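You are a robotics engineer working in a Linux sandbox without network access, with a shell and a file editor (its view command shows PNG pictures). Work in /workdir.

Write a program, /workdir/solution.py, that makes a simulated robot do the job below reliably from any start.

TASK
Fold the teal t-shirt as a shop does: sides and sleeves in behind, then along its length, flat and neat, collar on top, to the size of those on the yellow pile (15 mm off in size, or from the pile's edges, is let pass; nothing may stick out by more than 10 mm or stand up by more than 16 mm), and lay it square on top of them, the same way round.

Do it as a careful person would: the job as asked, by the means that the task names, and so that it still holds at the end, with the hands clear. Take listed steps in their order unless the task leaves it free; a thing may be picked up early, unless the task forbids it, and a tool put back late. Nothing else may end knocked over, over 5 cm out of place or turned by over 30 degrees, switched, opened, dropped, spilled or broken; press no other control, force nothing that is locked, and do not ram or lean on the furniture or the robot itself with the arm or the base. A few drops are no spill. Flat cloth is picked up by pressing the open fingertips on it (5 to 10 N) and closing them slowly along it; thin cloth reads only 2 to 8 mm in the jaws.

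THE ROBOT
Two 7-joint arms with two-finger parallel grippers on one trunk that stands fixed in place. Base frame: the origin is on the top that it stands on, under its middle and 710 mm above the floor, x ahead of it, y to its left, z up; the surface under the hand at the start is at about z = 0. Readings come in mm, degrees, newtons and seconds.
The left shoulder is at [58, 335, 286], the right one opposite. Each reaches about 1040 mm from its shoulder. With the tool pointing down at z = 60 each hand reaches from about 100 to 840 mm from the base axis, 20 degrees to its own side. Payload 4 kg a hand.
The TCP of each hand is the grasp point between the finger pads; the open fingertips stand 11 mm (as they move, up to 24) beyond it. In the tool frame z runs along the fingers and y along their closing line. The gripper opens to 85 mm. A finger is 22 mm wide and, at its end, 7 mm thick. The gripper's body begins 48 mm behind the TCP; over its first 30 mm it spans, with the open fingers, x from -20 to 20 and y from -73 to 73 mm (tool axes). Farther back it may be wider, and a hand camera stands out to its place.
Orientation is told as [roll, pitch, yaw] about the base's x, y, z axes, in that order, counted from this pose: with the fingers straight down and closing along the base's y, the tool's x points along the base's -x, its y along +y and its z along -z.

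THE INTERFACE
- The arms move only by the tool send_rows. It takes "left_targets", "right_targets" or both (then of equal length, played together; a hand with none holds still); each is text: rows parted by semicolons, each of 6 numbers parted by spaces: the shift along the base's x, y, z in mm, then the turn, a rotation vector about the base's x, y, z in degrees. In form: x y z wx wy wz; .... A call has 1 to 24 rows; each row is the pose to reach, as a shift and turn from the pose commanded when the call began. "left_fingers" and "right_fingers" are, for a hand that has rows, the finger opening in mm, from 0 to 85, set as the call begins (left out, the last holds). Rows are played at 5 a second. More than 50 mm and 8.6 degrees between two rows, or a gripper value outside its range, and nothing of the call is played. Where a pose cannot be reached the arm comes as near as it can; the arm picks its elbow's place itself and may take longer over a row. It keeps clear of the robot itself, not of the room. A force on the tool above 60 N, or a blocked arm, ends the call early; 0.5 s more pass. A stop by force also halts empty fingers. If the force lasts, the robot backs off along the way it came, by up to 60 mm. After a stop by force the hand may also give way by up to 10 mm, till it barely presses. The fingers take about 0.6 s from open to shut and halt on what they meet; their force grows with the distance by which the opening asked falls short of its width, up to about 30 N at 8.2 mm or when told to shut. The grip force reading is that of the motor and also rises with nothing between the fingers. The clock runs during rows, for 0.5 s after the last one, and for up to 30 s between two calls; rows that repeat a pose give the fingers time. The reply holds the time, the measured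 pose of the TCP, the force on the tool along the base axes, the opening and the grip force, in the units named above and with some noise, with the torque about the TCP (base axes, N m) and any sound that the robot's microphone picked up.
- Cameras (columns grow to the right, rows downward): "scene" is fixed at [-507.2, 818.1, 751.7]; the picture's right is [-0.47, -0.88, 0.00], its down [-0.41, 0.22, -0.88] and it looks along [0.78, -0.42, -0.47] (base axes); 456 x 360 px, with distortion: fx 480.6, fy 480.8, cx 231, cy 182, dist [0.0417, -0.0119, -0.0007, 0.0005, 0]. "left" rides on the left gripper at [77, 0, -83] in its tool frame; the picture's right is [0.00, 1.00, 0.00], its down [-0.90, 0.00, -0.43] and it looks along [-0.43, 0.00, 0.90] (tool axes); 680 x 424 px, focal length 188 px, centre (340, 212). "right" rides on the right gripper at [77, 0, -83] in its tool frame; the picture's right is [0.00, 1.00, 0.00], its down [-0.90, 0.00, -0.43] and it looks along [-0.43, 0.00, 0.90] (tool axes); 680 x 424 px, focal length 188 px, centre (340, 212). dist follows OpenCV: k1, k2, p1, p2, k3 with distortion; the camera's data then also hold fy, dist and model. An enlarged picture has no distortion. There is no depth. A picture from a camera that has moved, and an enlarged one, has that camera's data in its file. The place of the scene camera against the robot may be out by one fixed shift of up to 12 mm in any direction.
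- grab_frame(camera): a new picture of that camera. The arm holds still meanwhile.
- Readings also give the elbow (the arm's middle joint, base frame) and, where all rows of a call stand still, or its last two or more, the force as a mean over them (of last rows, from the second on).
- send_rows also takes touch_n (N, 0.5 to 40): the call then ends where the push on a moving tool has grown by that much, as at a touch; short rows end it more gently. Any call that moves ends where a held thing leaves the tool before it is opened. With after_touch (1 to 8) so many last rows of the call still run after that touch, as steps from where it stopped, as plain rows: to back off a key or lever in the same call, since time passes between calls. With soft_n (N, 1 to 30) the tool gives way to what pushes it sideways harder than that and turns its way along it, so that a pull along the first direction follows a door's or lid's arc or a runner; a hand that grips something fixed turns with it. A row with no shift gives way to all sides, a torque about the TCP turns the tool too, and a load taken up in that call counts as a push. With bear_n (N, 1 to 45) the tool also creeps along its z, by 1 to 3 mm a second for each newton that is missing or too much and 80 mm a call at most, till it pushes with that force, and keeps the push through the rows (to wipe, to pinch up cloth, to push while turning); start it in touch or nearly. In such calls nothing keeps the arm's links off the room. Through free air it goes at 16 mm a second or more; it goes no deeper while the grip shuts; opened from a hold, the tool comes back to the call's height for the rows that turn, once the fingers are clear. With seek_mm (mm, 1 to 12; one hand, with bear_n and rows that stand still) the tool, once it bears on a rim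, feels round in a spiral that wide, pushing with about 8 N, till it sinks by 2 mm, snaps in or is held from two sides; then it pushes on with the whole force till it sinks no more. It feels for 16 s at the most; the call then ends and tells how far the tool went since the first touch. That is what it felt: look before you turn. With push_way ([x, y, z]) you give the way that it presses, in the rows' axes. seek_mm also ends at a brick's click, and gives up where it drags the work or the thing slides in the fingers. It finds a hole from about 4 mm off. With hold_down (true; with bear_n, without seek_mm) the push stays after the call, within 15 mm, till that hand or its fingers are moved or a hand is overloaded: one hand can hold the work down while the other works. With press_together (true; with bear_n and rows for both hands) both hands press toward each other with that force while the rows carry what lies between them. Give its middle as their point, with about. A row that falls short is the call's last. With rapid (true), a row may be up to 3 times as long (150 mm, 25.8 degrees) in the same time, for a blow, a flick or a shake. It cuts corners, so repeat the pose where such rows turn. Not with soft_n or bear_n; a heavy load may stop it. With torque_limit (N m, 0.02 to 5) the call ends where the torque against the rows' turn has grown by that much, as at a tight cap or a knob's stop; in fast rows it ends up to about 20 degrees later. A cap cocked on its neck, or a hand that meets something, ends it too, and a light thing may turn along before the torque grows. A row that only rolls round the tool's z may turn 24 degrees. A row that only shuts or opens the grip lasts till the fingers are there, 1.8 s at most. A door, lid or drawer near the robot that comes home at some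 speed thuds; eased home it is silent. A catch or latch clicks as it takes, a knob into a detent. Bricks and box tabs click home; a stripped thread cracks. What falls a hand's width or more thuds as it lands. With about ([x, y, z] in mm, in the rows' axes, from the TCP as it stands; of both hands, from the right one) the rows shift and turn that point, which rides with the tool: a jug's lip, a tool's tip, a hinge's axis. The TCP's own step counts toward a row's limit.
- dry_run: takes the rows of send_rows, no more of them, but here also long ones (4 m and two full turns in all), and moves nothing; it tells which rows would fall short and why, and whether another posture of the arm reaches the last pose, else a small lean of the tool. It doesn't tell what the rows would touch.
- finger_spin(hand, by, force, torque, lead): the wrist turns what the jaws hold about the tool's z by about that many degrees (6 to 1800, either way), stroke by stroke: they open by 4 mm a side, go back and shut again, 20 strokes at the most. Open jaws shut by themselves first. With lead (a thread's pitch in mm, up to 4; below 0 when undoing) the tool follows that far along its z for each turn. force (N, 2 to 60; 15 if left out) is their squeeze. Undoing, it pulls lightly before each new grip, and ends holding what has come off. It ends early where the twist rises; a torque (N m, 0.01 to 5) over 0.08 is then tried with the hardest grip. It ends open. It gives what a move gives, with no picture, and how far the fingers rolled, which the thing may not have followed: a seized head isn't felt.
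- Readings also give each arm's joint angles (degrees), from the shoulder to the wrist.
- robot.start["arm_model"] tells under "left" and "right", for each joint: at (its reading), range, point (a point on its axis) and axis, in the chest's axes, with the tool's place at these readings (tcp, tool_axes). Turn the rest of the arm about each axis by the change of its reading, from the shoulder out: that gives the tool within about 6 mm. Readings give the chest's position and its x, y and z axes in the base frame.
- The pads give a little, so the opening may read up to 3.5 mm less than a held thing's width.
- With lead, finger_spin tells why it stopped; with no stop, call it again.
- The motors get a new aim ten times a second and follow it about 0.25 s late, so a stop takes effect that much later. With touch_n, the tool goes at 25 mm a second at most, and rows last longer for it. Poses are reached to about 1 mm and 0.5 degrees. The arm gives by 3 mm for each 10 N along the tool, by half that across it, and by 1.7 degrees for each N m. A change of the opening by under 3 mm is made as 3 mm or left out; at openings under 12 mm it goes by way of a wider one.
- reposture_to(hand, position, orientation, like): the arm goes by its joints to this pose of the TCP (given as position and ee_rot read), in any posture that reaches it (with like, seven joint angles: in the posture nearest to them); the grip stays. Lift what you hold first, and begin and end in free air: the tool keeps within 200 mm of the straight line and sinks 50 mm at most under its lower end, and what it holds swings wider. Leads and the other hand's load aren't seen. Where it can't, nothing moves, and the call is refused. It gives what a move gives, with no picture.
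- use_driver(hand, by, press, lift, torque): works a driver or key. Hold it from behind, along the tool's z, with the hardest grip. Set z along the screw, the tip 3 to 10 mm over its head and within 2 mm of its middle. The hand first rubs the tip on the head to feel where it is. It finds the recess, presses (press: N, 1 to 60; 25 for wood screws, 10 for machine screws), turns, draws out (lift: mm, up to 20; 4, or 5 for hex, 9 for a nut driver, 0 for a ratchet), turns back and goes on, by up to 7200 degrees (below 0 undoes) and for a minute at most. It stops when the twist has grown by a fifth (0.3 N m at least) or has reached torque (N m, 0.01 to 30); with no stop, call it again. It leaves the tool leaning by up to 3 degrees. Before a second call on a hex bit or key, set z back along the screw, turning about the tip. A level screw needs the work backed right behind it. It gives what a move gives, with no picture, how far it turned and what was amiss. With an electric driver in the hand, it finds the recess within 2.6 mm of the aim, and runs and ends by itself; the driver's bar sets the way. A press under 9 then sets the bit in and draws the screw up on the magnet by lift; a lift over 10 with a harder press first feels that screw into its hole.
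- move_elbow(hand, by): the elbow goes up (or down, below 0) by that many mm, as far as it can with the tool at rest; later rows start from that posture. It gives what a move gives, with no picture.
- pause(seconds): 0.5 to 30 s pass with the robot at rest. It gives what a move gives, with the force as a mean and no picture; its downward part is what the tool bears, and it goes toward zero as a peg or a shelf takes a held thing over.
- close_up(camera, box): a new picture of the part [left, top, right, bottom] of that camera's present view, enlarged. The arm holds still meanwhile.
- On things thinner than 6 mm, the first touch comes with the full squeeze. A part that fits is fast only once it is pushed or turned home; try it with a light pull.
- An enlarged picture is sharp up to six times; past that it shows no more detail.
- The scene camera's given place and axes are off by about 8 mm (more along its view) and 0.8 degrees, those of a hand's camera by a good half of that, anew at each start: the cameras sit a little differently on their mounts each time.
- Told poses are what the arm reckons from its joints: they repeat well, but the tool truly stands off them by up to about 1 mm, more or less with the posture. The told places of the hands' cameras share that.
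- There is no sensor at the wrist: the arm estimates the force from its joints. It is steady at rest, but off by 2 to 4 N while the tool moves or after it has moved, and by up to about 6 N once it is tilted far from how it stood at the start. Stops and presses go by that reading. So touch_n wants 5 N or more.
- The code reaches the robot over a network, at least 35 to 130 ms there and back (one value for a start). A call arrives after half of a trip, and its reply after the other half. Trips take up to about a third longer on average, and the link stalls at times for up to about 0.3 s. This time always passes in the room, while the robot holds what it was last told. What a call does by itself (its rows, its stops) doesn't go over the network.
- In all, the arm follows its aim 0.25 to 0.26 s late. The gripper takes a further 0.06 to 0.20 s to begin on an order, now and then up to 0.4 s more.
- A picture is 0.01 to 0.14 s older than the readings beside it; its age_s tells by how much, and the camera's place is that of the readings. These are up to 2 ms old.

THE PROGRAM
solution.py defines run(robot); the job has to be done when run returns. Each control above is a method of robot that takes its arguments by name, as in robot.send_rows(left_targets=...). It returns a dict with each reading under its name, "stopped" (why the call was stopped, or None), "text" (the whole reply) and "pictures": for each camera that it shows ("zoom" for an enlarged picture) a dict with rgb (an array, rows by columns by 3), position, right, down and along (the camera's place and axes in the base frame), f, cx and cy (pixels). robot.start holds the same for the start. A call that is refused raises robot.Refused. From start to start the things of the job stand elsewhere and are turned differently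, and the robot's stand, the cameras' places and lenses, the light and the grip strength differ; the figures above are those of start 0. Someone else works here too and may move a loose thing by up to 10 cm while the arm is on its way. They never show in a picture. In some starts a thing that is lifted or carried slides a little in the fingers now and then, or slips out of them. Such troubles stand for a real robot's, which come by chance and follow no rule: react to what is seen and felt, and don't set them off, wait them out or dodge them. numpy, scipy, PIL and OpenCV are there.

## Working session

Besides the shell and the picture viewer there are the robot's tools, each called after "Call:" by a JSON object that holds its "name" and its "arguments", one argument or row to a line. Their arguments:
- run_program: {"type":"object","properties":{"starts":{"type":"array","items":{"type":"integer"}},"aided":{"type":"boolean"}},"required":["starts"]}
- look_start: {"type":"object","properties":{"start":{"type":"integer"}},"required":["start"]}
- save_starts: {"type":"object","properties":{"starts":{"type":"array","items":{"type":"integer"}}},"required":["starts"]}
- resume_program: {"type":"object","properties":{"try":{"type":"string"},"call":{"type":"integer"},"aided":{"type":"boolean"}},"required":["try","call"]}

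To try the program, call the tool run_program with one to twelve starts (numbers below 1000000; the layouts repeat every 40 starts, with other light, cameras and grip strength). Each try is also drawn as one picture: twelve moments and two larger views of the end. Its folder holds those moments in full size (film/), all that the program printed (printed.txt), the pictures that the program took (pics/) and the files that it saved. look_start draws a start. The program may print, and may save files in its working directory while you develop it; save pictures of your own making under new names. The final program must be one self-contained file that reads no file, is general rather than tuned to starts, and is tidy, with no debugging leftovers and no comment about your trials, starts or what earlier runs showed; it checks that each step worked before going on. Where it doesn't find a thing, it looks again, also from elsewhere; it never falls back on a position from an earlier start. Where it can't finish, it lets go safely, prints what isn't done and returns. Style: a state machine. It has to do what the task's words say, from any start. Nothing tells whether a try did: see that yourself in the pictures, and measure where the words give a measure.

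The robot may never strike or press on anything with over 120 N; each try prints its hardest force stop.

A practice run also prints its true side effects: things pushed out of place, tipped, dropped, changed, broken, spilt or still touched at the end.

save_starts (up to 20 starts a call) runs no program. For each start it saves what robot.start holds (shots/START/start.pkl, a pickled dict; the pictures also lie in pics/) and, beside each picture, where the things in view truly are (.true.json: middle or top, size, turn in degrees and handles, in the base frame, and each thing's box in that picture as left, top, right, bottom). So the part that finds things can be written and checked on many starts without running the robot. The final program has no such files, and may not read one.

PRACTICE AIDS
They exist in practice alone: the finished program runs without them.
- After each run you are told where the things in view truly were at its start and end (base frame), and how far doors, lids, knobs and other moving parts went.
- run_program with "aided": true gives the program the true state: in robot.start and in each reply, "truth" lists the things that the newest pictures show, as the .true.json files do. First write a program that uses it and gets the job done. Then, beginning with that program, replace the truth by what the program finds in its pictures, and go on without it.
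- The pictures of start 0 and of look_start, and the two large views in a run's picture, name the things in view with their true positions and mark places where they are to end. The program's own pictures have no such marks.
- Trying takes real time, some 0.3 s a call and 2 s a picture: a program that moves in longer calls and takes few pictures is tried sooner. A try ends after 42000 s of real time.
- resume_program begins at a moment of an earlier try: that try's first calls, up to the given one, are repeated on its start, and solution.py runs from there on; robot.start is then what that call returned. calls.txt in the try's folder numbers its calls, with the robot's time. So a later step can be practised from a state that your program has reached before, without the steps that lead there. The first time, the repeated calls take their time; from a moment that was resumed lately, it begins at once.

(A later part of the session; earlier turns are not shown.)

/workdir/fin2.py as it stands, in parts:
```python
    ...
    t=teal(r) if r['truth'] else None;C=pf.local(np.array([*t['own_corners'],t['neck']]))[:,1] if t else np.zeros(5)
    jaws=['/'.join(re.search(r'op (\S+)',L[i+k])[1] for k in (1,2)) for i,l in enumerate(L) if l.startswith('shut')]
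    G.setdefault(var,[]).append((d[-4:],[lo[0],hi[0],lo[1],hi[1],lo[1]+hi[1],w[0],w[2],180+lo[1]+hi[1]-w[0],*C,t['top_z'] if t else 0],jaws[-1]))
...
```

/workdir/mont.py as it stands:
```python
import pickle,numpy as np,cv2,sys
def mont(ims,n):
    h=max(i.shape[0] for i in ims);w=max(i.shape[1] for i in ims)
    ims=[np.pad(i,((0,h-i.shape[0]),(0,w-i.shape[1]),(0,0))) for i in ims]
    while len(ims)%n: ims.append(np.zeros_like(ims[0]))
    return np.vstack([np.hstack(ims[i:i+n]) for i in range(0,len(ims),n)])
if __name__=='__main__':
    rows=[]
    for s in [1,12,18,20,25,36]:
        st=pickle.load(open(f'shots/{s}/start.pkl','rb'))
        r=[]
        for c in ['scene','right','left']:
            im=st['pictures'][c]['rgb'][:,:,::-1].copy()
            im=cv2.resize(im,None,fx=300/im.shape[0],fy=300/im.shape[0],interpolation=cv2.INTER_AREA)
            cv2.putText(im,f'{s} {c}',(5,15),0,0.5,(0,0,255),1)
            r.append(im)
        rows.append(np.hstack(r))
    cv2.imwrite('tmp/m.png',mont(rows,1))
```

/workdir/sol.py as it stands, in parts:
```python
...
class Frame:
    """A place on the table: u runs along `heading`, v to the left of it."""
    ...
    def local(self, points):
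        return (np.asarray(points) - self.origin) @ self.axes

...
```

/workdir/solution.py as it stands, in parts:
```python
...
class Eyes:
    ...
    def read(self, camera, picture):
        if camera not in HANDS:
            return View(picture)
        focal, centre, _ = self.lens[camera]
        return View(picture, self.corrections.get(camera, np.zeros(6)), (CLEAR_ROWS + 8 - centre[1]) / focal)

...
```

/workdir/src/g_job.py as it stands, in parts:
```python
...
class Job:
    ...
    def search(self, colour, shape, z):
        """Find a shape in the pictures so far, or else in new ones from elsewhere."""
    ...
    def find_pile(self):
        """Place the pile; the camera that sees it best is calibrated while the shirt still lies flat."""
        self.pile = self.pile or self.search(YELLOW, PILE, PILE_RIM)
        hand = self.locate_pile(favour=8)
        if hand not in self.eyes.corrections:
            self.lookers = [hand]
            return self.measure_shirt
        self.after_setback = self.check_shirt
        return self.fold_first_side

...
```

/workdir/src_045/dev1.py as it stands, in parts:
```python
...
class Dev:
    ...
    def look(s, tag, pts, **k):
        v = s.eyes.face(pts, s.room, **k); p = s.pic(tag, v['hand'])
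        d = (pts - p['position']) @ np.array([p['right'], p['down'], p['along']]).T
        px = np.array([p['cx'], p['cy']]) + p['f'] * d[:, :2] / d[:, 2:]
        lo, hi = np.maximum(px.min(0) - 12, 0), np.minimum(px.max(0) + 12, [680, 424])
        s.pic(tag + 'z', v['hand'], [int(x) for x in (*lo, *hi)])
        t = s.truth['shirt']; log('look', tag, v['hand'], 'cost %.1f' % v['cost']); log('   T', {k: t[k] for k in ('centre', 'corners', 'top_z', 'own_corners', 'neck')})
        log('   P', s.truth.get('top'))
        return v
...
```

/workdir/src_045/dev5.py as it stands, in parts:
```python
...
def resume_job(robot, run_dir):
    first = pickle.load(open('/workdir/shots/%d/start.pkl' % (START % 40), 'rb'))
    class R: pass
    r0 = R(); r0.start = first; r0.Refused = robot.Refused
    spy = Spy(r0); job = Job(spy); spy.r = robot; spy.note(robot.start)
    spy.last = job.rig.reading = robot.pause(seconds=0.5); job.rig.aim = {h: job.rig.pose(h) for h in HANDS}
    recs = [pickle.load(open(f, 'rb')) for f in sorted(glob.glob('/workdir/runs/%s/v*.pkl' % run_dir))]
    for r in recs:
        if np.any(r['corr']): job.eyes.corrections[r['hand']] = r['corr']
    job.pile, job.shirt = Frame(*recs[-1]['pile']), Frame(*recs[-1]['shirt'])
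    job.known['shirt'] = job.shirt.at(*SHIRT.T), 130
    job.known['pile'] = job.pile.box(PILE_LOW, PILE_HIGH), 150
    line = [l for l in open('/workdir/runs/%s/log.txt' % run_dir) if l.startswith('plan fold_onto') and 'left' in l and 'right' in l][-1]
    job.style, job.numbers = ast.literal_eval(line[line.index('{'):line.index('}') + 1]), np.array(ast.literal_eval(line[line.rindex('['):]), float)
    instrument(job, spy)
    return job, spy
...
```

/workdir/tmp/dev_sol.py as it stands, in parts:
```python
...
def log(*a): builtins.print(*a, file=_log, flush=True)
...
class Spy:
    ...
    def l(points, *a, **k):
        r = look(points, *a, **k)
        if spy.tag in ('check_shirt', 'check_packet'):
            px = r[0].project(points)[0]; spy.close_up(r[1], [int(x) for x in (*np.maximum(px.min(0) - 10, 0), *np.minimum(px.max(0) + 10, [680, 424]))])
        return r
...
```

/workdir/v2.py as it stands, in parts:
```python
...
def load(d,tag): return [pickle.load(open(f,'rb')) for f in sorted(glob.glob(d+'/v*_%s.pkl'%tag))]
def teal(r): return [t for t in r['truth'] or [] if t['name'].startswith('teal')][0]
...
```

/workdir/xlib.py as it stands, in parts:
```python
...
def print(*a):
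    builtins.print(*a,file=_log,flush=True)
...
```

```bash
cd /workdir; grep -n "worst" mock1.py mock0.py | cut -c1-260; sed -n 30,52p tmp/o23.txt | cut -c1-160
```

```text
mock1.py:10:        s.c={h:(np.array(s.start[h+'_position']),TOOL_DOWN) for h in HANDS};s.worst=[]
mock1.py:43:        if g<12 or tr>10: s.worst.append((what,round(s.t),round(float(g)),round(float(tr))))
mock1.py:67:    print(n,'cpu %.0f'%(time.time()-t),'t %.0f'%m.t,'repostures',m.moves,'bad',len(m.worst),m.worst[::max(1,len(m.worst)//4)],flush=True)
  best_match share 0.97 overlap 0.98
  edge_line (-1, [-75.1, -79.3])
  edge_line (1, [75.1, 79.2])
STATE measure_pile
  trace seen 1.00
  fit_pile 1.00
STATE fold_onto_pile
plan fold_onto_pile trouble 4.1 cost 17.3 {'left': (-1, 0), 'right': (1, 0)} [-6, -17, -1, 17, 38, 9, -6, 37, -2, -7, 28, -36, 12, -18]
plan fold_onto_pile trouble 0.0 cost 10.2 {'left': (-1, 0), 'right': (1, 0)} [6, -18, -3, 13, 29, -1, 1, 36, -5, -6, 17, -36, 8, -15]
plan fold_onto_pile trouble 20.5 cost 29.7 {'right': (0, 1)} [1, 0, 0, 0, 0, 0, -57, 55, 0, 0, 0, 0, 0, 2]
plan fold_onto_pile trouble 14.1 cost 26.7 {'left': (-1, 0), 'right': (1, 1)} [-4, -3, 2, 8, 21, 1, 35, 36, 3, -3, 52, -16, -18, 3]
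plan fold_onto_pile trouble 0.0 cost 4.9 {'right': (0, 1)} [1, 0, 0, 2, 2, -1, -26, 43, -1, 2, 0, 1, -3, 5]
  new_place ('teal', None)
shut t=107.2 real 76 
  new_place ('yellow', None)
STATE pat_flat
plan pat_flat trouble 8.3 cost 9.3 {'right': (0, 0)} [0, 0, 0, 0, -1, 1, -40, 8, 0, 1, 1, 0, -5, -1]
STATE check_packet
  trace seen 1.00 packet [0, -9, 0, -10]
STATE return_pile
Not done: the folded shirt is 19 mm off the pile's outline.
23 cpu 84 t 171 repostures 22 bad 4 [('rows', 149, 167, 11), ('rows', 150, 167, 11), ('rows', 150, 166, 12), ('rows', 150, 166, 12)]
```

Call:
{"name": "run_program", "arguments": {
  "starts": [2300,2303,2304,2311,2313,2286,2295,2287,2297,2316,2284,2301]
}}

```text
start 2300: the program ran to its end; ended at 284 s after 93 calls; force stops 0; side effects: none; picture: runs/046_start2300/film.png
truly, at the start (base frame, mm): teal t-shirt middle [262.0, -28.0, 2.0], its own corners (two of the hem, then the upper outer ends) [[20.0, -106.0, 2.0], [264.0, -282.0, 2.0], [508.0, -81.0, 3.0], [135.0, 189.0, 3.0]], the middle of its top edge [368.0, 118.0, 2.0], 100% lying open; window handle middle [489.0, 357.0, 367.0], turned to 0.0 degrees (shut 0.0, open 90.0); yellow shampoo bar box middle [476.0, -292.0, 15.0], turned -48.0 degrees; purple scalp oil box middle [580.0, -283.0, 17.0], turned -43.0 degrees; green curl butter jar middle [417.0, -361.0, 21.0], turned -52.0 degrees; silver edge balm tin middle [527.0, -371.0, 14.0], turned -36.0 degrees; pink hair mask jar middle [463.0, -435.0, 21.0], turned -41.0 degrees; window sash middle [647.0, 304.0, 680.0], turned to 0.0 degrees (shut 0.0, open 80.0)
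truly, at the end (base frame, mm): teal t-shirt middle [-65.0, 179.0, 53.0], its own corners (two of the hem, then the upper outer ends) [[-26.0, 249.0, 51.0], [-3.0, 253.0, 45.0], [-71.0, 244.0, 57.0], [-23.0, 168.0, 54.0]], the middle of its top edge [-14.0, 255.0, 52.0], 26% lying open; folded yellow t-shirt middle [-58.0, 190.0, 30.0], turned -33.0 degrees; folded yellow t-shirt middle [-68.0, 190.0, 10.0], turned -36.0 degrees
truly, parts that move: window handle turns from 0 (shut) to 90 (open) degrees: 0 at the start, 0 to 0 on the way, 0 at the end; window sash turns from 0 (shut) to 80 (open) degrees: 0 at the start, 0 to 0 on the way, 0 at the end
The teal shirt lies folded on the yellow pile, within 8 mm of its outline.

start 2303: the program ran to its end; ended at 264 s after 92 calls; force stops 0; side effects: none; picture: runs/046_start2303/film.png
truly, at the start (base frame, mm): teal t-shirt middle [289.0, 7.0, 2.0], its own corners (two of the hem, then the upper outer ends) [[44.0, -63.0, 2.0], [282.0, -248.0, 2.0], [532.0, -54.0, 3.0], [168.0, 227.0, 3.0]], the middle of its top edge [399.0, 149.0, 2.0], 100% lying open; window handle middle [489.0, 357.0, 367.0], turned to 0.0 degrees (shut 0.0, open 90.0); yellow shampoo bar box middle [476.0, -292.0, 15.0], turned -48.0 degrees; purple scalp oil box middle [580.0, -283.0, 17.0], turned -43.0 degrees; green curl butter jar middle [417.0, -361.0, 21.0], turned -52.0 degrees; silver edge balm tin middle [527.0, -371.0, 14.0], turned -36.0 degrees; pink hair mask jar middle [463.0, -435.0, 21.0], turned -41.0 degrees; window sash middle [647.0, 304.0, 680.0], turned to 0.0 degrees (shut 0.0, open 80.0)
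truly, at the end (base frame, mm): teal t-shirt middle [-82.0, 143.0, 53.0], its own corners (two of the hem, then the upper outer ends) [[-34.0, 228.0, 46.0], [-3.0, 185.0, 47.0], [-79.0, 212.0, 50.0], [-40.0, 133.0, 53.0]], the middle of its top edge [-18.0, 218.0, 46.0], 27% lying open; window handle middle [489.0, 357.0, 367.0], turned to 0.0 degrees (shut 0.0, open 90.0); folded yellow t-shirt middle [-81.0, 149.0, 30.0], turned -42.0 degrees; folded yellow t-shirt middle [-88.0, 148.0, 10.0], turned -44.0 degrees
truly, parts that move: window handle turns from 0 (shut) to 90 (open) degrees: 0 at the start, 0 to 0 on the way, 0 at the end; window sash turns from 0 (shut) to 80 (open) degrees: 0 at the start, 0 to 0 on the way, 0 at the end
The teal shirt lies folded on the yellow pile, within 12 mm of its outline.

start 2304: the program ran to its end; ended at 350 s after 104 calls; force stops 0; side effects: none; picture: runs/046_start2304/film.png
truly, at the start (base frame, mm): teal t-shirt middle [380.0, 290.0, 2.0], its own corners (two of the hem, then the upper outer ends) [[165.0, 426.0, 2.0], [186.0, 126.0, 3.0], [497.0, 67.0, 3.0], [465.0, 527.0, 3.0]], the middle of its top edge [560.0, 303.0, 2.0], 100% lying open; yellow shampoo bar box middle [330.0, -93.0, 15.0], turned -93.0 degrees; folded yellow t-shirt middle [420.0, 664.0, 30.0], turned -92.0 degrees; green curl butter jar middle [240.0, -100.0, 21.0], turned -97.0 degrees; folded yellow t-shirt middle [414.0, 669.0, 10.0], turned -95.0 degrees; purple scalp oil box middle [410.0, -160.0, 17.0], turned -88.0 degrees; silver edge balm tin middle [310.0, -185.0, 14.0], turned -81.0 degrees; pink hair mask jar middle [220.0, -185.0, 21.0], turned -86.0 degrees
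truly, at the end (base frame, mm): teal t-shirt middle [408.0, 660.0, 53.0], its own corners (two of the hem, then the upper outer ends) [[505.0, 679.0, 52.0], [506.0, 641.0, 51.0], [441.0, 713.0, 50.0], [430.0, 603.0, 55.0]], the middle of its top edge [504.0, 661.0, 55.0], 26% lying open; window handle middle [799.0, 356.0, 367.0], turned to 0.0 degrees (shut 0.0, open 90.0); folded yellow t-shirt middle [420.0, 657.0, 30.0], turned -89.0 degrees; folded yellow t-shirt middle [414.0, 660.0, 10.0], turned -92.0 degrees
truly, parts that move: window handle turns from 0 (shut) to 90 (open) degrees: 0 at the start, 0 to 0 on the way, 0 at the end
The teal shirt lies folded on the yellow pile, within 14 mm of its outline.

start 2311: the program ran to its end; ended at 346 s after 111 calls; force stops 0; side effects: none; picture: runs/046_start2311/film.png
truly, at the start (base frame, mm): teal t-shirt middle [338.0, 252.0, 2.0], its own corners (two of the hem, then the upper outer ends) [[130.0, 399.0, 2.0], [136.0, 98.0, 2.0], [443.0, 24.0, 3.0], [434.0, 484.0, 3.0]], the middle of its top edge [518.0, 255.0, 2.0], 100% lying open; yellow shampoo bar box middle [330.0, -93.0, 15.0], turned -93.0 degrees; green curl butter jar middle [240.0, -100.0, 21.0], turned -97.0 degrees; purple scalp oil box middle [410.0, -160.0, 17.0], turned -88.0 degrees; silver edge balm tin middle [310.0, -185.0, 14.0], turned -81.0 degrees; folded yellow t-shirt middle [166.0, 595.0, 30.0], turned -61.0 degrees; pink hair mask jar middle [220.0, -185.0, 21.0], turned -86.0 degrees; folded yellow t-shirt middle [157.0, 596.0, 10.0], turned -64.0 degrees
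truly, at the end (base frame, mm): teal t-shirt middle [162.0, 588.0, 52.0], its own corners (two of the hem, then the upper outer ends) [[235.0, 659.0, 52.0], [259.0, 619.0, 49.0], [180.0, 642.0, 53.0], [211.0, 554.0, 55.0]], the middle of its top edge [241.0, 639.0, 53.0], 27% lying open; folded yellow t-shirt middle [171.0, 587.0, 30.0], turned -58.0 degrees; folded yellow t-shirt middle [164.0, 583.0, 10.0], turned -61.0 degrees
truly, parts that move: brown carton left top flap turns from 90 (shut) to 0 (open) degrees: 0 at the start, 0 to 0 on the way, 0 at the end; brown carton left wall turns from 90 (shut) to 0 (open) degrees: 2 at the start, 2 to 2 on the way, 2 at the end; brown carton front top flap turns from 90 (shut) to 0 (open) degrees: 0 at the start, 0 to 0 on the way, 0 at the end; brown carton left bottom flap turns from 90 (shut) to 0 (open) degrees: 0 at the start, 0 to 0 on the way, 0 at the end; brown carton front bottom flap turns from 90 (shut) to 0 (open) degrees: 0 at the start, 0 to 0 on the way, 0 at the end
The teal shirt lies folded on the yellow pile, within 3 mm of its outline.

start 2313: the program ran to its end; ended at 354 s after 107 calls; force stops 0; side effects: none; picture: runs/046_start2313/film.png
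truly, at the start (base frame, mm): teal t-shirt middle [408.0, 294.0, 2.0], its own corners (two of the hem, then the upper outer ends) [[202.0, 443.0, 2.0], [204.0, 142.0, 2.0], [511.0, 65.0, 3.0], [507.0, 525.0, 3.0]], the middle of its top edge [588.0, 295.0, 2.0], 100% lying open; yellow shampoo bar box middle [330.0, -43.0, 15.0], turned -93.0 degrees; purple scalp oil box middle [410.0, -110.0, 17.0], turned -88.0 degrees; green curl butter jar middle [240.0, -50.0, 21.0], turned -97.0 degrees; silver edge balm tin middle [310.0, -135.0, 14.0], turned -81.0 degrees; pink hair mask jar middle [220.0, -135.0, 21.0], turned -86.0 degrees; folded yellow t-shirt middle [175.0, 650.0, 30.0], turned -67.0 degrees; folded yellow t-shirt middle [167.0, 656.0, 10.0], turned -69.0 degrees; brown carton left top flap middle [395.0, -290.0, 10.0], turned to 0.0 degrees (shut 90.0, open 0.0); brown carton left wall middle [310.0, -290.0, 10.0], turned to 2.0 degrees (shut 90.0, open 0.0); brown carton front top flap middle [399.0, -320.0, 4.0], turned to 0.0 degrees (shut 90.0, open 0.0); brown carton left bottom flap middle [225.0, -290.0, 10.0], turned to 0.0 degrees (shut 90.0, open 0.0); brown carton middle [310.0, -320.0, 4.0], turned -90.0 degrees; window handle middle [799.0, 406.0, 367.0], turned to 0.0 degrees (shut 0.0, open 90.0); brown carton front bottom flap middle [221.0, -320.0, 4.0], turned to 0.0 degrees (shut 90.0, open 0.0)
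truly, at the end (base frame, mm): teal t-shirt middle [162.0, 645.0, 52.0], its own corners (two of the hem, then the upper outer ends) [[216.0, 744.0, 49.0], [252.0, 681.0, 51.0], [181.0, 702.0, 50.0], [196.0, 620.0, 53.0]], the middle of its top edge [248.0, 686.0, 52.0], 28% lying open; folded yellow t-shirt middle [176.0, 643.0, 30.0], turned -64.0 degrees; folded yellow t-shirt middle [172.0, 641.0, 10.0], turned -68.0 degrees; window handle middle [799.0, 406.0, 367.0], turned to 0.0 degrees (shut 0.0, open 90.0)
truly, parts that move: brown carton left top flap turns from 90 (shut) to 0 (open) degrees: 0 at the start, 0 to 0 on the way, 0 at the end; brown carton left wall turns from 90 (shut) to 0 (open) degrees: 2 at the start, 2 to 2 on the way, 2 at the end; brown carton front top flap turns from 90 (shut) to 0 (open) degrees: 0 at the start, 0 to 0 on the way, 0 at the end; brown carton left bottom flap turns from 90 (shut) to 0 (open) degrees: 0 at the start, 0 to 0 on the way, 0 at the end; window handle turns from 0 (shut) to 90 (open) degrees: 0 at the start, 0 to 0 on the way, 0 at the end; brown carton front bottom flap turns from 90 (shut) to 0 (open) degrees: 0 at the start, 0 to 0 on the way, 0 at the end
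Not done: the folded shirt is 17 mm off the pile's outline.

start 2286: the program ran to its end; ended at 341 s after 106 calls; force stops 0; side effects: none; picture: runs/046_start2286/film.png
truly, at the start (base frame, mm): teal t-shirt middle [373.0, 279.0, 2.0], its own corners (two of the hem, then the upper outer ends) [[155.0, 410.0, 2.0], [183.0, 111.0, 2.0], [495.0, 59.0, 3.0], [452.0, 518.0, 3.0]], the middle of its top edge [552.0, 296.0, 2.0], 100% lying open; yellow shampoo bar box middle [280.0, -43.0, 15.0], turned -93.0 degrees; purple scalp oil box middle [360.0, -110.0, 17.0], turned -88.0 degrees; green curl butter jar middle [190.0, -50.0, 21.0], turned -97.0 degrees; silver edge balm tin middle [260.0, -135.0, 14.0], turned -81.0 degrees; window handle middle [749.0, 406.0, 367.0], turned to 0.0 degrees (shut 0.0, open 90.0); folded yellow t-shirt middle [179.0, 667.0, 30.0], turned -69.0 degrees; pink hair mask jar middle [170.0, -135.0, 21.0], turned -86.0 degrees; folded yellow t-shirt middle [171.0, 673.0, 10.0], turned -72.0 degrees; brown carton left top flap middle [345.0, -290.0, 10.0], turned to 0.0 degrees (shut 90.0, open 0.0)
truly, at the end (base frame, mm): teal t-shirt middle [171.0, 658.0, 52.0], its own corners (two of the hem, then the upper outer ends) [[249.0, 720.0, 51.0], [262.0, 684.0, 60.0], [198.0, 710.0, 50.0], [205.0, 622.0, 54.0]], the middle of its top edge [257.0, 692.0, 61.0], 27% lying open; folded yellow t-shirt middle [181.0, 660.0, 30.0], turned -67.0 degrees; folded yellow t-shirt middle [178.0, 658.0, 10.0], turned -72.0 degrees; window handle middle [749.0, 406.0, 367.0], turned to 0.0 degrees (shut 0.0, open 90.0)
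truly, parts that move: window handle turns from 0 (shut) to 90 (open) degrees: 0 at the start, 0 to 0 on the way, 0 at the end; brown carton left top flap turns from 90 (shut) to 0 (open) degrees: 0 at the start, 0 to 0 on the way, 0 at the end; brown carton left bottom flap turns from 90 (shut) to 0 (open) degrees: 0 at the start, 0 to 0 on the way, 0 at the end
The teal shirt lies folded on the yellow pile, within 6 mm of its outline.

start 2295: the program ran to its end; ended at 330 s after 108 calls; force stops 0; side effects: none; picture: runs/046_start2295/film.png
truly, at the start (base frame, mm): teal t-shirt middle [354.0, 191.0, 2.0], its own corners (two of the hem, then the upper outer ends) [[123.0, 298.0, 2.0], [183.0, 3.0, 3.0], [498.0, -15.0, 3.0], [407.0, 436.0, 3.0]], the middle of its top edge [530.0, 226.0, 2.0], 100% lying open; folded yellow t-shirt middle [251.0, 563.0, 30.0], turned -60.0 degrees; folded yellow t-shirt middle [242.0, 563.0, 10.0], turned -62.0 degrees; yellow shampoo bar box middle [330.0, -143.0, 15.0], turned -93.0 degrees; green curl butter jar middle [240.0, -150.0, 21.0], turned -97.0 degrees; purple scalp oil box middle [410.0, -210.0, 17.0], turned -88.0 degrees; silver edge balm tin middle [310.0, -235.0, 14.0], turned -81.0 degrees; pink hair mask jar middle [220.0, -235.0, 21.0], turned -86.0 degrees
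truly, at the end (base frame, mm): teal t-shirt middle [246.0, 556.0, 52.0], its own corners (two of the hem, then the upper outer ends) [[315.0, 636.0, 55.0], [325.0, 607.0, 54.0], [249.0, 615.0, 50.0], [295.0, 515.0, 54.0]], the middle of its top edge [327.0, 602.0, 60.0], 26% lying open; folded yellow t-shirt middle [256.0, 557.0, 30.0], turned -56.0 degrees; folded yellow t-shirt middle [247.0, 551.0, 10.0], turned -58.0 degrees
truly, parts that move: brown carton left bottom flap turns from 90 (shut) to 0 (open) degrees: 0 at the start, 0 to 0 on the way, 0 at the end; window handle turns from 0 (shut) to 90 (open) degrees: 0 at the start, 0 to 0 on the way, 0 at the end; window sash turns from 0 (shut) to 80 (open) degrees: 0 at the start, 0 to 0 on the way, 0 at the end
The teal shirt lies folded on the yellow pile, within 13 mm of its outline.

start 2287: the program ran to its end; ended at 369 s after 107 calls; force stops 0; side effects: none; picture: runs/046_start2287/film.png
truly, at the start (base frame, mm): teal t-shirt middle [380.0, 340.0, 2.0], its own corners (two of the hem, then the upper outer ends) [[165.0, 476.0, 2.0], [186.0, 176.0, 3.0], [497.0, 117.0, 3.0], [465.0, 577.0, 3.0]], the middle of its top edge [560.0, 353.0, 2.0], 100% lying open; yellow shampoo bar box middle [330.0, -43.0, 15.0], turned -93.0 degrees; purple scalp oil box middle [410.0, -110.0, 17.0], turned -88.0 degrees; green curl butter jar middle [240.0, -50.0, 21.0], turned -97.0 degrees; silver edge balm tin middle [310.0, -135.0, 14.0], turned -81.0 degrees; folded yellow t-shirt middle [266.0, 667.0, 30.0], turned -88.0 degrees; pink hair mask jar middle [220.0, -135.0, 21.0], turned -86.0 degrees; folded yellow t-shirt middle [260.0, 671.0, 10.0], turned -90.0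 degrees; brown carton left top flap middle [395.0, -290.0, 10.0], turned to 0.0 degrees (shut 90.0, open 0.0); brown carton left wall middle [310.0, -290.0, 10.0], turned to 2.0 degrees (shut 90.0, open 0.0); brown carton front top flap middle [399.0, -320.0, 4.0], turned to 0.0 degrees (shut 90.0, open 0.0); brown carton left bottom flap middle [225.0, -290.0, 10.0], turned to 0.0 degrees (shut 90.0, open 0.0); brown carton middle [310.0, -320.0, 4.0], turned -90.0 degrees
truly, at the end (base frame, mm): teal t-shirt middle [254.0, 657.0, 52.0], its own corners (two of the hem, then the upper outer ends) [[352.0, 704.0, 50.0], [346.0, 641.0, 52.0], [307.0, 677.0, 46.0], [290.0, 628.0, 56.0]], the middle of its top edge [348.0, 659.0, 51.0], 27% lying open; folded yellow t-shirt middle [264.0, 656.0, 30.0], turned -87.0 degrees; folded yellow t-shirt middle [259.0, 653.0, 10.0], turned -90.0 degrees
truly, parts that move: brown carton left top flap turns from 90 (shut) to 0 (open) degrees: 0 at the start, 0 to 0 on the way, 0 at the end; brown carton left wall turns from 90 (shut) to 0 (open) degrees: 2 at the start, 2 to 2 on the way, 2 at the end; brown carton front top flap turns from 90 (shut) to 0 (open) degrees: 0 at the start, 0 to 0 on the way, 0 at the end; brown carton left bottom flap turns from 90 (shut) to 0 (open) degrees: 0 at the start, 0 to 0 on the way, 0 at the end; brown carton front bottom flap turns from 90 (shut) to 0 (open) degrees: 0 at the start, 0 to 0 on the way, 0 at the end
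The teal shirt lies folded on the yellow pile, within 8 mm of its outline.

start 2297: the program ran to its end; ended at 350 s after 105 calls; force stops 0; side effects: none; picture: runs/046_start2297/film.png
truly, at the start (base frame, mm): teal t-shirt middle [363.0, 263.0, 2.0], its own corners (two of the hem, then the upper outer ends) [[147.0, 398.0, 2.0], [170.0, 98.0, 2.0], [481.0, 41.0, 3.0], [446.0, 500.0, 3.0]], the middle of its top edge [543.0, 277.0, 2.0], 100% lying open; yellow shampoo bar box middle [330.0, -93.0, 15.0], turned -93.0 degrees; green curl butter jar middle [240.0, -100.0, 21.0], turned -97.0 degrees; purple scalp oil box middle [410.0, -160.0, 17.0], turned -88.0 degrees; silver edge balm tin middle [310.0, -185.0, 14.0], turned -81.0 degrees; pink hair mask jar middle [220.0, -185.0, 21.0], turned -86.0 degrees; folded yellow t-shirt middle [281.0, 648.0, 30.0], turned -84.0 degrees; folded yellow t-shirt middle [275.0, 654.0, 10.0], turned -87.0 degrees; brown carton left top flap middle [395.0, -340.0, 10.0], turned to 0.0 degrees (shut 90.0, open 0.0); brown carton left wall middle [310.0, -340.0, 10.0], turned to 2.0 degrees (shut 90.0, open 0.0)
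truly, at the end (base frame, mm): teal t-shirt middle [270.0, 642.0, 51.0], its own corners (two of the hem, then the upper outer ends) [[362.0, 698.0, 56.0], [370.0, 635.0, 52.0], [324.0, 669.0, 48.0], [311.0, 599.0, 55.0]], the middle of its top edge [363.0, 646.0, 56.0], 28% lying open; folded yellow t-shirt middle [282.0, 640.0, 30.0], turned -83.0 degrees; folded yellow t-shirt middle [277.0, 641.0, 10.0], turned -87.0 degrees; window handle middle [799.0, 356.0, 367.0], turned to 0.0 degrees (shut 0.0, open 90.0)
truly, parts that move: brown carton left top flap turns from 90 (shut) to 0 (open) degrees: 0 at the start, 0 to 0 on the way, 0 at the end; brown carton left wall turns from 90 (shut) to 0 (open) degrees: 2 at the start, 2 to 2 on the way, 2 at the end; window handle turns from 0 (shut) to 90 (open) degrees: 0 at the start, 0 to 0 on the way, 0 at the end
Not done: the folded shirt is 15 mm off the pile's outline.

start 2316: the program ran to its end; ended at 247 s after 95 calls; force stops 0; side effects: none; picture: runs/046_start2316/film.png
truly, at the start (base frame, mm): teal t-shirt middle [331.0, 178.0, 2.0], its own corners (two of the hem, then the upper outer ends) [[150.0, 357.0, 2.0], [106.0, 59.0, 3.0], [398.0, -64.0, 3.0], [464.0, 392.0, 3.0]], the middle of its top edge [509.0, 152.0, 2.0], 100% lying open; yellow shampoo bar box middle [280.0, -143.0, 15.0], turned -93.0 degrees; folded yellow t-shirt middle [128.0, 516.0, 30.0], turned -82.0 degrees; green curl butter jar middle [190.0, -150.0, 21.0], turned -97.0 degrees; purple scalp oil box middle [360.0, -210.0, 17.0], turned -88.0 degrees; folded yellow t-shirt middle [121.0, 523.0, 10.0], turned -85.0 degrees
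truly, at the end (base frame, mm): teal t-shirt middle [124.0, 508.0, 53.0], its own corners (two of the hem, then the upper outer ends) [[226.0, 545.0, 56.0], [226.0, 495.0, 50.0], [163.0, 552.0, 50.0], [153.0, 455.0, 63.0]], the middle of its top edge [215.0, 520.0, 57.0], 26% lying open; folded yellow t-shirt middle [128.0, 516.0, 30.0], turned -82.0 degrees; folded yellow t-shirt middle [121.0, 523.0, 10.0], turned -85.0 degrees
truly, parts that move: window handle turns from 0 (shut) to 90 (open) degrees: 0 at the start, 0 to 0 on the way, 0 at the end
The teal shirt lies folded on the yellow pile, within 5 mm of its outline.

start 2284: the simulator could not run this start; take another

start 2301: the program ran to its end; ended at 290 s after 98 calls; force stops 0; side effects: none; picture: runs/046_start2301/film.png
truly, at the start (base frame, mm): teal t-shirt middle [283.0, -58.0, 2.0], its own corners (two of the hem, then the upper outer ends) [[82.0, 98.0, 2.0], [74.0, -203.0, 3.0], [377.0, -291.0, 3.0], [391.0, 169.0, 3.0]], the middle of its top edge [463.0, -63.0, 2.0], 100% lying open; window handle middle [749.0, 56.0, 367.0], turned to 0.0 degrees (shut 0.0, open 90.0); yellow shampoo bar box middle [280.0, -393.0, 15.0], turned -93.0 degrees; folded yellow t-shirt middle [281.0, 351.0, 30.0], turned -79.0 degrees; purple scalp oil box middle [360.0, -460.0, 17.0], turned -88.0 degrees; folded yellow t-shirt middle [274.0, 358.0, 10.0], turned -82.0 degrees; green curl butter jar middle [190.0, -400.0, 21.0], turned -97.0 degrees
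truly, at the end (base frame, mm): teal t-shirt middle [272.0, 349.0, 53.0], its own corners (two of the hem, then the upper outer ends) [[365.0, 395.0, 57.0], [365.0, 368.0, 57.0], [310.0, 387.0, 51.0], [309.0, 303.0, 58.0]], the middle of its top edge [362.0, 374.0, 62.0], 26% lying open; folded yellow t-shirt middle [281.0, 351.0, 30.0], turned -79.0 degrees; folded yellow t-shirt middle [274.0, 358.0, 10.0], turned -82.0 degrees
truly, parts that move: window handle turns from 0 (shut) to 90 (open) degrees: 0 at the start, 0 to 0 on the way, 0 at the end
The teal shirt lies folded on the yellow pile, within 6 mm of its outline.
```

```bash
cd /workdir; cp -r src src_046; cp solution.py tmp/solution_046.py; ls runs/046_start2284 runs/046_start2284/pics | head -40; cat runs/046_start2284/printed.txt; mv runs/046_start2284 tmp/
python - <<'E'
s=open('fin.py').read()
s=s.replace("ENDS={","ENDS={2300:(-58,190,-33),2303:(-81,149,-42),2304:(420,657,-89),2311:(171,587,-58),2313:(176,643,-64),2286:(181,660,-67),2295:(256,557,-56),2287:(264,656,-87),2297:(282,640,-83),")
open('fin.py','w').write(s)
E
python fin.py '046*'; python sw.py 046
```

```text
runs/046_start2284:
pics
printed.txt
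solution.py

runs/046_start2284/pics:
000_left.json
000_left.png
000_right.json
000_right.png
000_scene.json
000_scene.png
003_left.json
003_left.png
006_left.json
006_left.png
009_left.json
009_left.png
015_left.json
015_left.png
016_right.json
016_right.png
2286 views 2 crease +2 collar -2 right +3 left -8 | dlen -1 dwid -5 widths [156. 161. 169. 173. 169.] | ile, within 6 mm of its outline.
2287 views 2 crease +5 collar -0 right +8 left -5 | dlen +4 dwid +3 widths [159. 166. 176. 182. 172.] | ile, within 8 mm of its outline.
2295 views 2 crease -0 collar +2 right -6 left +1 | dlen +1 dwid -5 widths [160. 163. 166. 167. 165.] | le, within 13 mm of its outline.
2297 views 2 crease +7 collar -4 right +7 left +7 | dlen +3 dwid +14 widths [155. 166. 178. 191. 178.] | is 15 mm off the pile's outline.
2300 views 2 crease +4 collar -6 right +0 left -9 | dlen -3 dwid -9 widths [154. 159. 167. 170. 168.] | ile, within 8 mm of its outline.
2301 views 2 crease +1 collar +2 right -5 left -2 | dlen +2 dwid -7 widths [156. 162. 169. 172. 168.] | ile, within 6 mm of its outline.
2303 views 2 crease +3 collar +9 right +5 left -11 | dlen +12 dwid -6 widths [154. 161. 168. 173. 172.] | le, within 12 mm of its outline.
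2304 views 2 crease +3 collar -0 right -6 left -7 | dlen +2 dwid -13 widths [154. 158. 163. 166. 165.] | le, within 14 mm of its outline.
2311 views 2 crease +1 collar -0 right -3 left +1 | dlen +1 dwid -2 widths [157. 163. 173. 176. 175.] | ile, within 3 mm of its outline.
2313 views 2 crease +7 collar -1 right -11 left +17 | dlen +6 dwid +6 widths [155. 162. 177. 184. 168.] | is 17 mm off the pile's outline.
2316 views 2 crease -3 collar +2 right +9 left -6 | dlen -2 dwid +3 widths [159. 165. 172. 178. 179.] | ile, within 5 mm of its outline.
n views crease collar right left | R,L at crease | R,L at shoulder | crease angle, rect angle
[[2286.     2.     1.5   -2.5    3.    -8.   -76.    80.   -93.    82.     0.2   -0.6]
 [2287.     2.     4.5   -0.5    8.    -5.   -78.    81.   -98.    85.    -1.6   -0.6]
 [2295.     2.    -0.5    1.5   -6.     1.   -70.    90.   -84.    83.     0.3   -2.9]
 [2297.     2.     6.5   -3.5    7.     7.   -74.    81.   -97.    96.     0.4   -1.5]
 [2300.     2.     3.5   -6.5    0.    -9.   -76.    78.   -90.    80.     0.9   -0.6]
 [2301.     2.     0.5    1.5   -5.    -2.   -79.    77.   -85.    88.     1.5    2.9]
 [2303.     2.     2.5    9.5    5.   -11.   -75.    79.   -95.    77.    -4.9   -4.5]
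 [2304.     2.     2.5   -0.5   -6.    -7.   -73.    81.   -84.    81.    -0.9   -1.7]
 [2311.     2.     1.5   -0.5   -3.     1.   -69.    88.   -87.    89.     1.4   -1.2]
 [2313.     2.     6.5   -0.5  -11.    17.   -75.    80.   -78.   107.     3.7    3.5]
 [2316.     2.    -3.5    1.5    9.    -6.   -77.    82.   -99.    79.    -2.2   -1.5]]
[  2.3  -0.    0.1  -2.  -74.7  81.5 -90.   86.1  -0.1  -0.8]
[2.8 3.8 6.4 7.8 3.  3.8 6.6 8.4 2.2 2.2]
046
[[2300. 2313. 2286. 2297. 2304. 2303. 2301. 2316. 2295. 2287. 2311.]
 [ 148.  150.  149.  155.  150.  150.  154.  153.  150.  148.  152.]
 [ 153.  156.  157.  157.  158.  158.  160.  160.  160.  165.  165.]
 [  -8.    9.   -5.   14.  -14.   -7.   -6.    4.  -13.    4.   -3.]
 [ 154.  155.  156.  152.  155.  153.  157.  160.  160.  158.  156.]]
[150.9 159.1  -2.3 156. ] [2.3 3.3 8.5 2.5]
```

View /workdir/tmp/m.png

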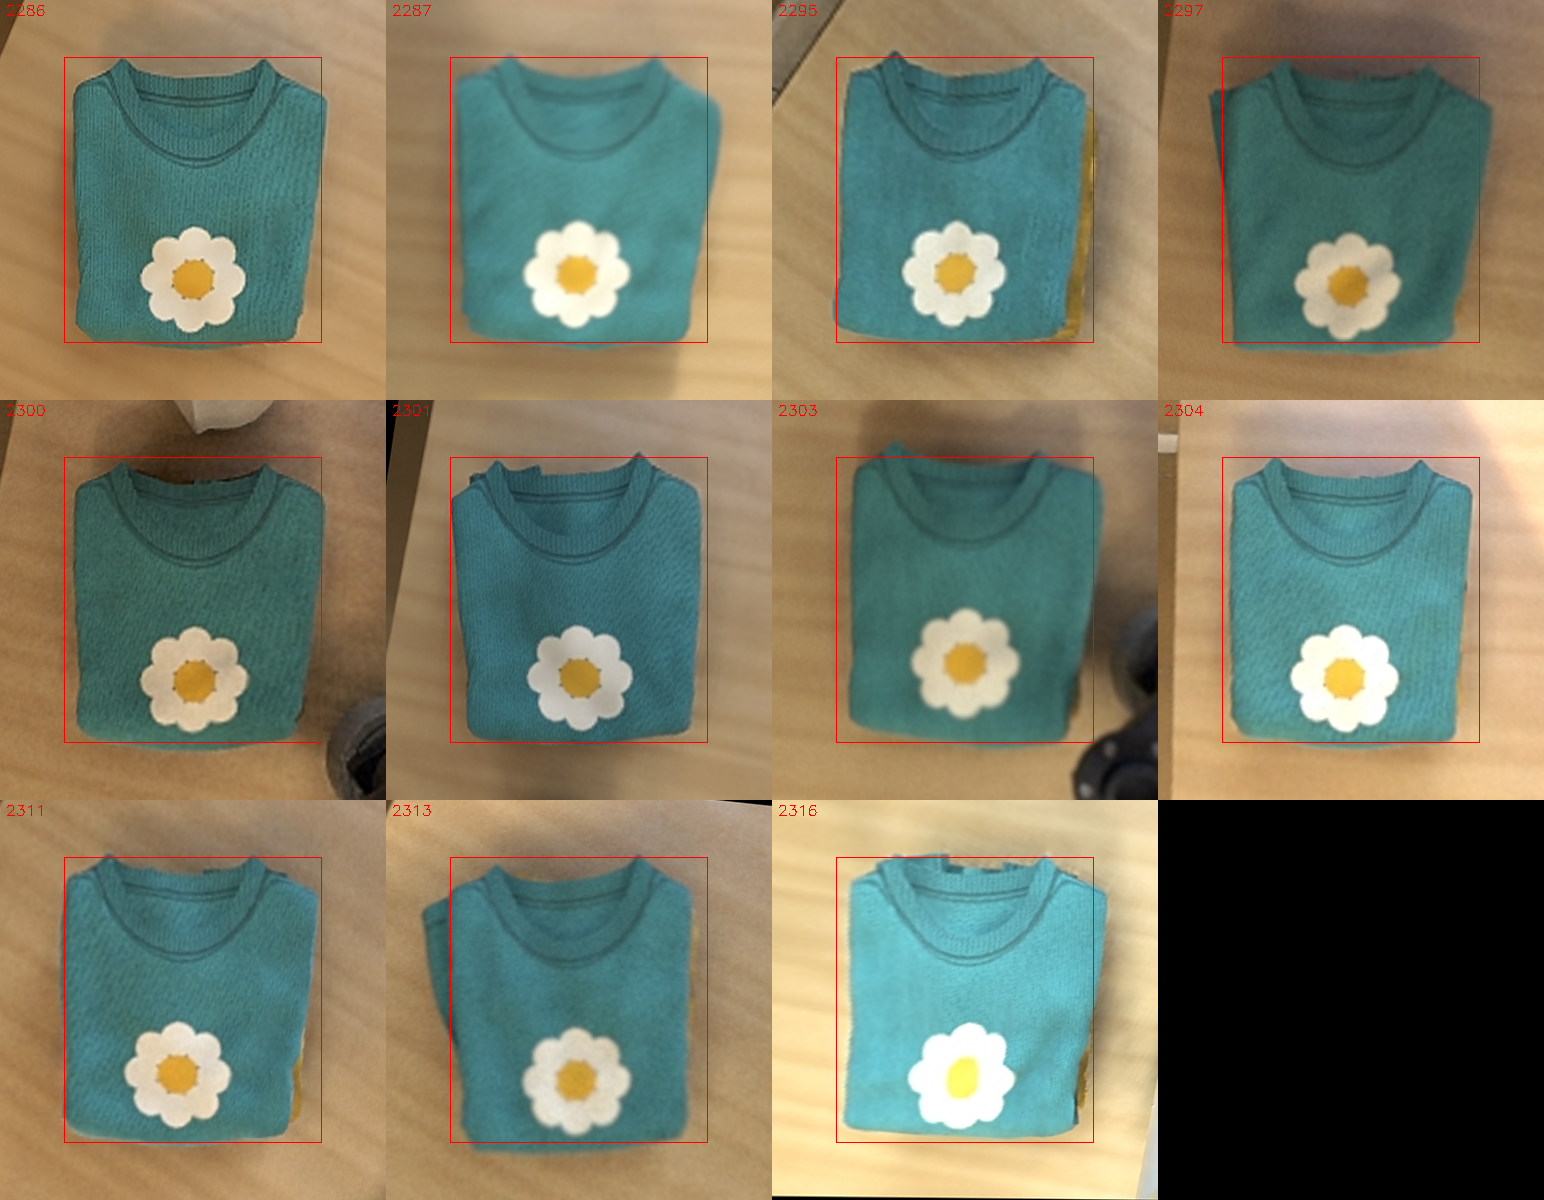

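```bash
cd /workdir; cat > hc.py <<'E'
import sys,glob,re,ast,numpy as np,sol as S
from v2 import *
R=[]
for g in sys.argv[1:]:
  for d in sorted(glob.glob('runs/'+g+'*')):
    try:
        m=load(d,'measure_pile')[0];c=load(d,'check_shirt');r=load(d,'check_packet')[0]
        sf=S.Frame(*m['shirt']);t=teal(c[-1]);C=sf.local(np.array([*t['own_corners'],t['neck']]))
        pf=S.Frame(*r['pile']);t2=teal(r);E=pf.local(np.array([*t2['own_corners'],t2['neck']]))
    except Exception as e: print(d,repr(e));continue
    L=open(d+'/log.txt').read().split('\n')
    jaws=[[float(re.search(r'op (\S+)',L[i+k])[1]) for k in (1,2)] for i,l in enumerate(L) if l.startswith('shut')]
    p=[l for l in L if l.startswith('plan fold_onto') and "'left': (" in l and "'right': (" in l][0];nums=ast.literal_eval(p[p.rindex('['):])
    R.append([int(d[-4:]),*C[0],*C[1],C[2,1],C[3,1],t['top_z'],*E[0,:2],*E[1,:2],*jaws[-1],nums[1],nums[7],nums[4],nums[10],nums[5],nums[11]])
R=np.array(R);R=R[np.argsort(R[:,11])]
print(' n   | hemL u v z  | hemR u v z | slv  | top | endL u v | endR u v | jaws | pitch | roll2 | roll3')
for r in R: print('%d | %4.0f %3.0f %3.0f | %4.0f %3.0f %3.0f | %3.0f %3.0f | %2.0f | %4.0f %3.0f | %4.0f %3.0f | %.1f %.1f | %3.0f %3.0f | %3.0f %3.0f | %3.0f %3.0f'%tuple(r))
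print(np.corrcoef(R.T)[11].round(2))
E
python hc.py 034 035 038 044 045
```

```text
 n   | hemL u v z  | hemR u v z | slv  | top | endL u v | endR u v | jaws | pitch | roll2 | roll3
2081 |    9  11   5 |   11  -9   2 |  66 -31 | 36 |  166   0 |  187 -55 | 7.1 8.4 | -20  22 |   3  -1 |   3  -7
2201 |    4  18   2 |   11  -9   1 |  60 -33 | 24 |  181  10 |  181  -9 | 7.9 7.9 | -17  23 |   1  -1 |   1  -8
2238 |    9   4   2 |   10  -8   1 |  52 -33 | 25 |  182  15 |  180 -14 | 7.9 7.6 | -30  27 |   7  -7 |   1 -38
2203 |    2  16   2 |   10 -13   1 |  52 -58 | 23 |  187  19 |  177   6 | 8.4 7.7 |  -6  50 |   3  21 |  -3  -2
2092 |    4  24   4 |   10  -8   1 |  62 -41 | 25 |  178  20 |  175  -0 | 8.4 6.8 |  27 -16 |  11  -6 |  -3 -14
2227 |    1  17   2 |    8  -9   1 |  56 -55 | 22 |  186  20 |  187 -23 | 6.3 7.1 |  -8  32 |   1   9 |   3  -1
2125 |    3  13   2 |   11  -9   1 |  59 -63 | 20 |  186  22 |  181 -15 | 6.8 7.1 | -11  23 |   1   2 |   0 -14
2199 |    7  18   2 |   11 -31   1 |  51 -55 | 23 |  185  22 |  173 -25 | 8.0 8.4 |  -6  51 |  -2  10 |   2 -22
1103 |    3  28   2 |    8  -5   1 |  63 -43 | 25 |  188  22 |  183 -29 | 8.4 7.2 | -15  27 |  30  23 |   4 -43
2168 |    4  12   2 |    3 -17   2 |  56 -59 | 23 |  181  22 |  185 -36 | 8.1 8.1 | -21  21 |   3   2 | -19  -2
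2163 |    4  21   2 |   11 -10   2 |  34 -39 | 25 |  187  23 |  180 -17 | 7.5 8.1 |  -8  50 |  -2  21 |   0  -3
1149 |    0  22   2 |   10 -10   1 |  61 -48 | 22 |  184  24 |  185 -22 | 7.2 6.8 |  15 -11 |   0   0 |   1  -2
2208 |    5  15   2 |   12 -13   1 |  54 -38 | 24 |  177  26 |  181 -25 | 7.1 7.6 | -20  20 |   2   5 | -20  -7
2085 |    2  21   9 |    9 -12   2 |  54 -52 | 22 |  186  28 |  187 -27 | 7.2 7.2 | -16  26 |   0   1 |  -1 -14
1111 |    4  19   2 |   11 -12   1 |  62 -39 | 26 |  187  28 |  180 -21 | 6.8 6.5 |  -1  35 |  -1  46 |   0  10
2187 |    5  12   2 |    8 -22   1 |  54 -52 | 21 |  186  29 |  184 -27 | 8.2 7.4 |  -9  33 |   0   9 |   2  -4
1086 |   10  16   2 |   10  -8   1 |  63 -47 | 23 |  184  29 |  182 -15 | 9.2 7.2 |  -1  49 |  -4  55 |   3  23
1100 |    4  18   2 |   11 -13   8 |  66 -42 | 37 |  162  29 |  152 -61 | 7.6 7.3 | -16  29 |  23  36 |  -2  -4
2261 |    2  15   2 |    9 -11   2 |  46 -55 | 24 |  187  30 |  187 -17 | 7.9 6.8 | -27  14 |   7  12 | -12  -1
2107 |   -3  17   2 |    4 -23   2 |  61 -45 | 23 |  193  31 |  189 -25 | 6.7 8.5 |  -9  33 |  -1  10 |  -2  -2
1104 |    2  18   2 |    9  -6   1 |  66 -41 | 22 |  188  31 |  186 -13 | 6.9 7.6 |  -2  53 |   4  55 | -15   1
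2182 |    1  37   2 |    9 -48   1 |  35 -48 | 19 |  185  31 |  177 -92 | 6.0 6.9 | -13  28 |   5 -18 |  -1 -37
1135 |    1  11   2 |   11  -3   1 |  62 -55 | 22 |  185  32 |  186  -8 | 7.5 7.1 |  -1  29 |   0  54 |  -2  17
1095 |    1  17   2 |   10  -8   1 |  63 -56 | 20 |  188  32 |  181 -11 | 7.2 7.6 |  -1  30 |   1  48 |  -2  17
2098 |    6   9   2 |    8  -3   2 |  60 -42 | 25 |  182  33 |  185  -9 | 7.3 8.9 |  26 -16 |   0   8 |   2 -14
1123 |    2  19   2 |   11 -10   2 |  59 -46 | 23 |  186  33 |  179 -16 | 7.2 8.5 |   0  44 |   1  16 |   3  -5
1153 |    1  14   2 |    8 -22   2 |  59 -42 | 25 |  188  33 |  189 -28 | 8.5 8.5 |   0  48 |   3  55 |   2  24
1139 |   -1  15   2 |    9  -8   2 |  62 -58 | 21 |  186  34 |  189 -20 | 7.6 7.6 |  16  -9 |   1   0 |   0 -23
1091 |    5  22   2 |   11  -1   2 |  70 -27 | 26 |  185  34 |  183 -17 | 7.0 6.7 | -10  15 |   3  14 |  -4   1
1151 |   -0  16   2 |    4 -22   2 |  57 -66 | 22 |  198  34 |  194 -36 | 7.2 7.2 |   2  35 |   2  48 |   1  10
1140 |    2  17   2 |   10 -10   1 |  57 -58 | 21 |  188  35 |  190 -31 | 8.0 8.0 | -14  28 |  25  38 |   3  -3
2173 |   -3  16   2 |    5 -10   1 |  56 -48 | 22 |  192  35 |  181 -34 | 7.3 6.6 | -22  36 |  -3  -1 |   6 -25
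2222 |   -1  15   2 |    3 -19   2 |  54 -31 | 25 |  189  35 |  189 -21 | 7.6 7.2 | -28  29 |   5  -5 |   3 -33
2200 |    1  17   2 |    7  -8   1 |  58 -57 | 22 |  192  37 |  182  -0 | 7.6 7.9 |  -3  40 |   0  10 |   3 -19
1080 |    3  21   2 |   10 -16   2 |  49 -50 | 22 |  188  37 |  180 -55 | 7.7 6.8 |   1  37 |  -2   8 |   2 -18
2089 |    3  14   2 |   11  -8   1 |  57 -41 | 22 |  189  38 |  184  -9 | 8.1 8.1 | -16  26 |  -2   3 |   5  -7
2129 |    3  15   2 |    8  -9   1 |  60 -60 | 20 |  196  39 |  186 -15 | 7.7 7.0 |  -9  25 |  -1   2 |   2  -6
2172 |    5  20   2 |    5 -31   1 |  48 -52 | 22 |  185  39 |  187 -26 | 8.0 7.2 |  31 -11 |  10  -4 |   2 -10
2160 |    7  21   2 |   10 -29   2 |  44 -51 | 20 |  182  40 |  170 -41 | 6.8 7.2 | -14  43 |   1   7 |   4 -19
2212 |    4  16   2 |   13 -19   1 |  44 -40 | 22 |  181  41 |  184 -11 | 6.5 7.6 |  22 -18 |   9  -5 |  -3 -16
2147 |   -3  13   2 |    7  -6   1 |  60 -61 | 19 |  189  41 |  180  10 | 7.6 5.9 |  -5  29 |   0  12 |  -2  -1
1117 |    1  19   2 |    7  -8   1 |  63 -41 | 23 |  191  42 |  186 -19 | 7.6 7.2 | -18   7 |  21   5 |   5  -5
1180 |   -2  20   2 |    5 -19   1 |  55 -29 | 26 |  192  42 |  191 -47 | 6.4 7.7 | -13  29 |  21  37 |   3  -4
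2202 |    4  17   6 |   13 -15   1 |  51 -38 | 24 |  187  42 |  181 -12 | 7.8 7.8 | -11  30 |   1  14 |   2 -20
2161 |    7  14   2 |    7 -20   1 |  53 -25 | 26 |  176  42 |  189 -13 | 7.5 7.2 | -18  24 |   0  -3 |   1  -6
1127 |    1  14   2 |    7  -7   1 |  57 -34 | 25 |  189  42 |  187 -19 | 6.8 6.5 |  -7  53 |   1  28 |   0   5
2138 |    2  17   2 |   10 -13   1 |  62 -48 | 22 |  190  43 |  183 -19 | 7.5 8.8 |  23 -12 |  -2   8 |   2 -12
1092 |    3  19   2 |    7  -4   1 |  62 -54 | 25 |  187  44 |  189 -15 | 6.8 7.1 |  17  -8 |   8  -4 |   2  -7
1126 |    5  16   2 |   13  -9   2 |  58 -34 | 26 |  189  45 |  184 -15 | 7.1 6.8 |  -9  43 |  -1  54 | -10   9
1143 |   -2  21   2 |    9 -11   1 |  55 -67 | 21 |  191  46 |  183 -21 | 8.3 7.9 | -18  24 |  32  28 |   3 -30
2121 |    5  12   2 |   11  -9   1 |  62 -49 | 23 |  188  48 |  181 -14 | 8.0 8.0 | -18  17 |  -1  -3 |   0 -13
2213 |    4  11   2 |    4 -22   1 |  44 -54 | 22 |  192  50 |  190 -25 | 6.8 8.4 | -22  34 |  -1   2 |   5 -24
2132 |    1  16   2 |   10 -14   1 |  53 -52 | 21 |  186  51 |  184  -6 | 7.5 7.2 |  21 -13 |   8  -7 |  -1 -16
1132 |    3  15   2 |   11  -7   1 |  62 -48 | 22 |  192  53 |  185 -16 | 8.4 7.2 | -16   9 |  12   0 |  -1  -3
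1099 |    1  17   2 |    6  -7   1 |  65 -25 | 28 |  188  57 |  181   1 | 6.8 7.3 | -16   9 |   5  -1 |  -8   5
2162 |    8  23   2 |   12 -25   1 |  43 -51 | 21 |  182  59 |  182 -23 | 6.9 8.5 | -11  31 |   0  12 |  -5 -20
2198 |    7  20   6 |    9 -23   1 |  51 -48 | 23 |  175  63 |  183 -35 | 6.9 7.6 | -31  27 |  -1  -3 |  -3 -39
1113 |    3  15   8 |   10  -4   2 |  65 -45 | 24 |  194  65 |  184  -7 | 7.2 6.7 |  -3  46 |  -3  55 |   2  15
2181 |    7  29   2 |   11 -22   1 |  49 -42 | 24 |  166  94 |  181   1 | 8.7 6.0 | -38   4 |   8  19 | -10   0
[-0.09 -0.01  0.22  0.09 -0.02 -0.15 -0.12 -0.14 -0.01 -0.2   0.07  1.
  0.11  0.22 -0.01 -0.22 -0.12 -0.14  0.03  0.06 -0.08  0.02]
```

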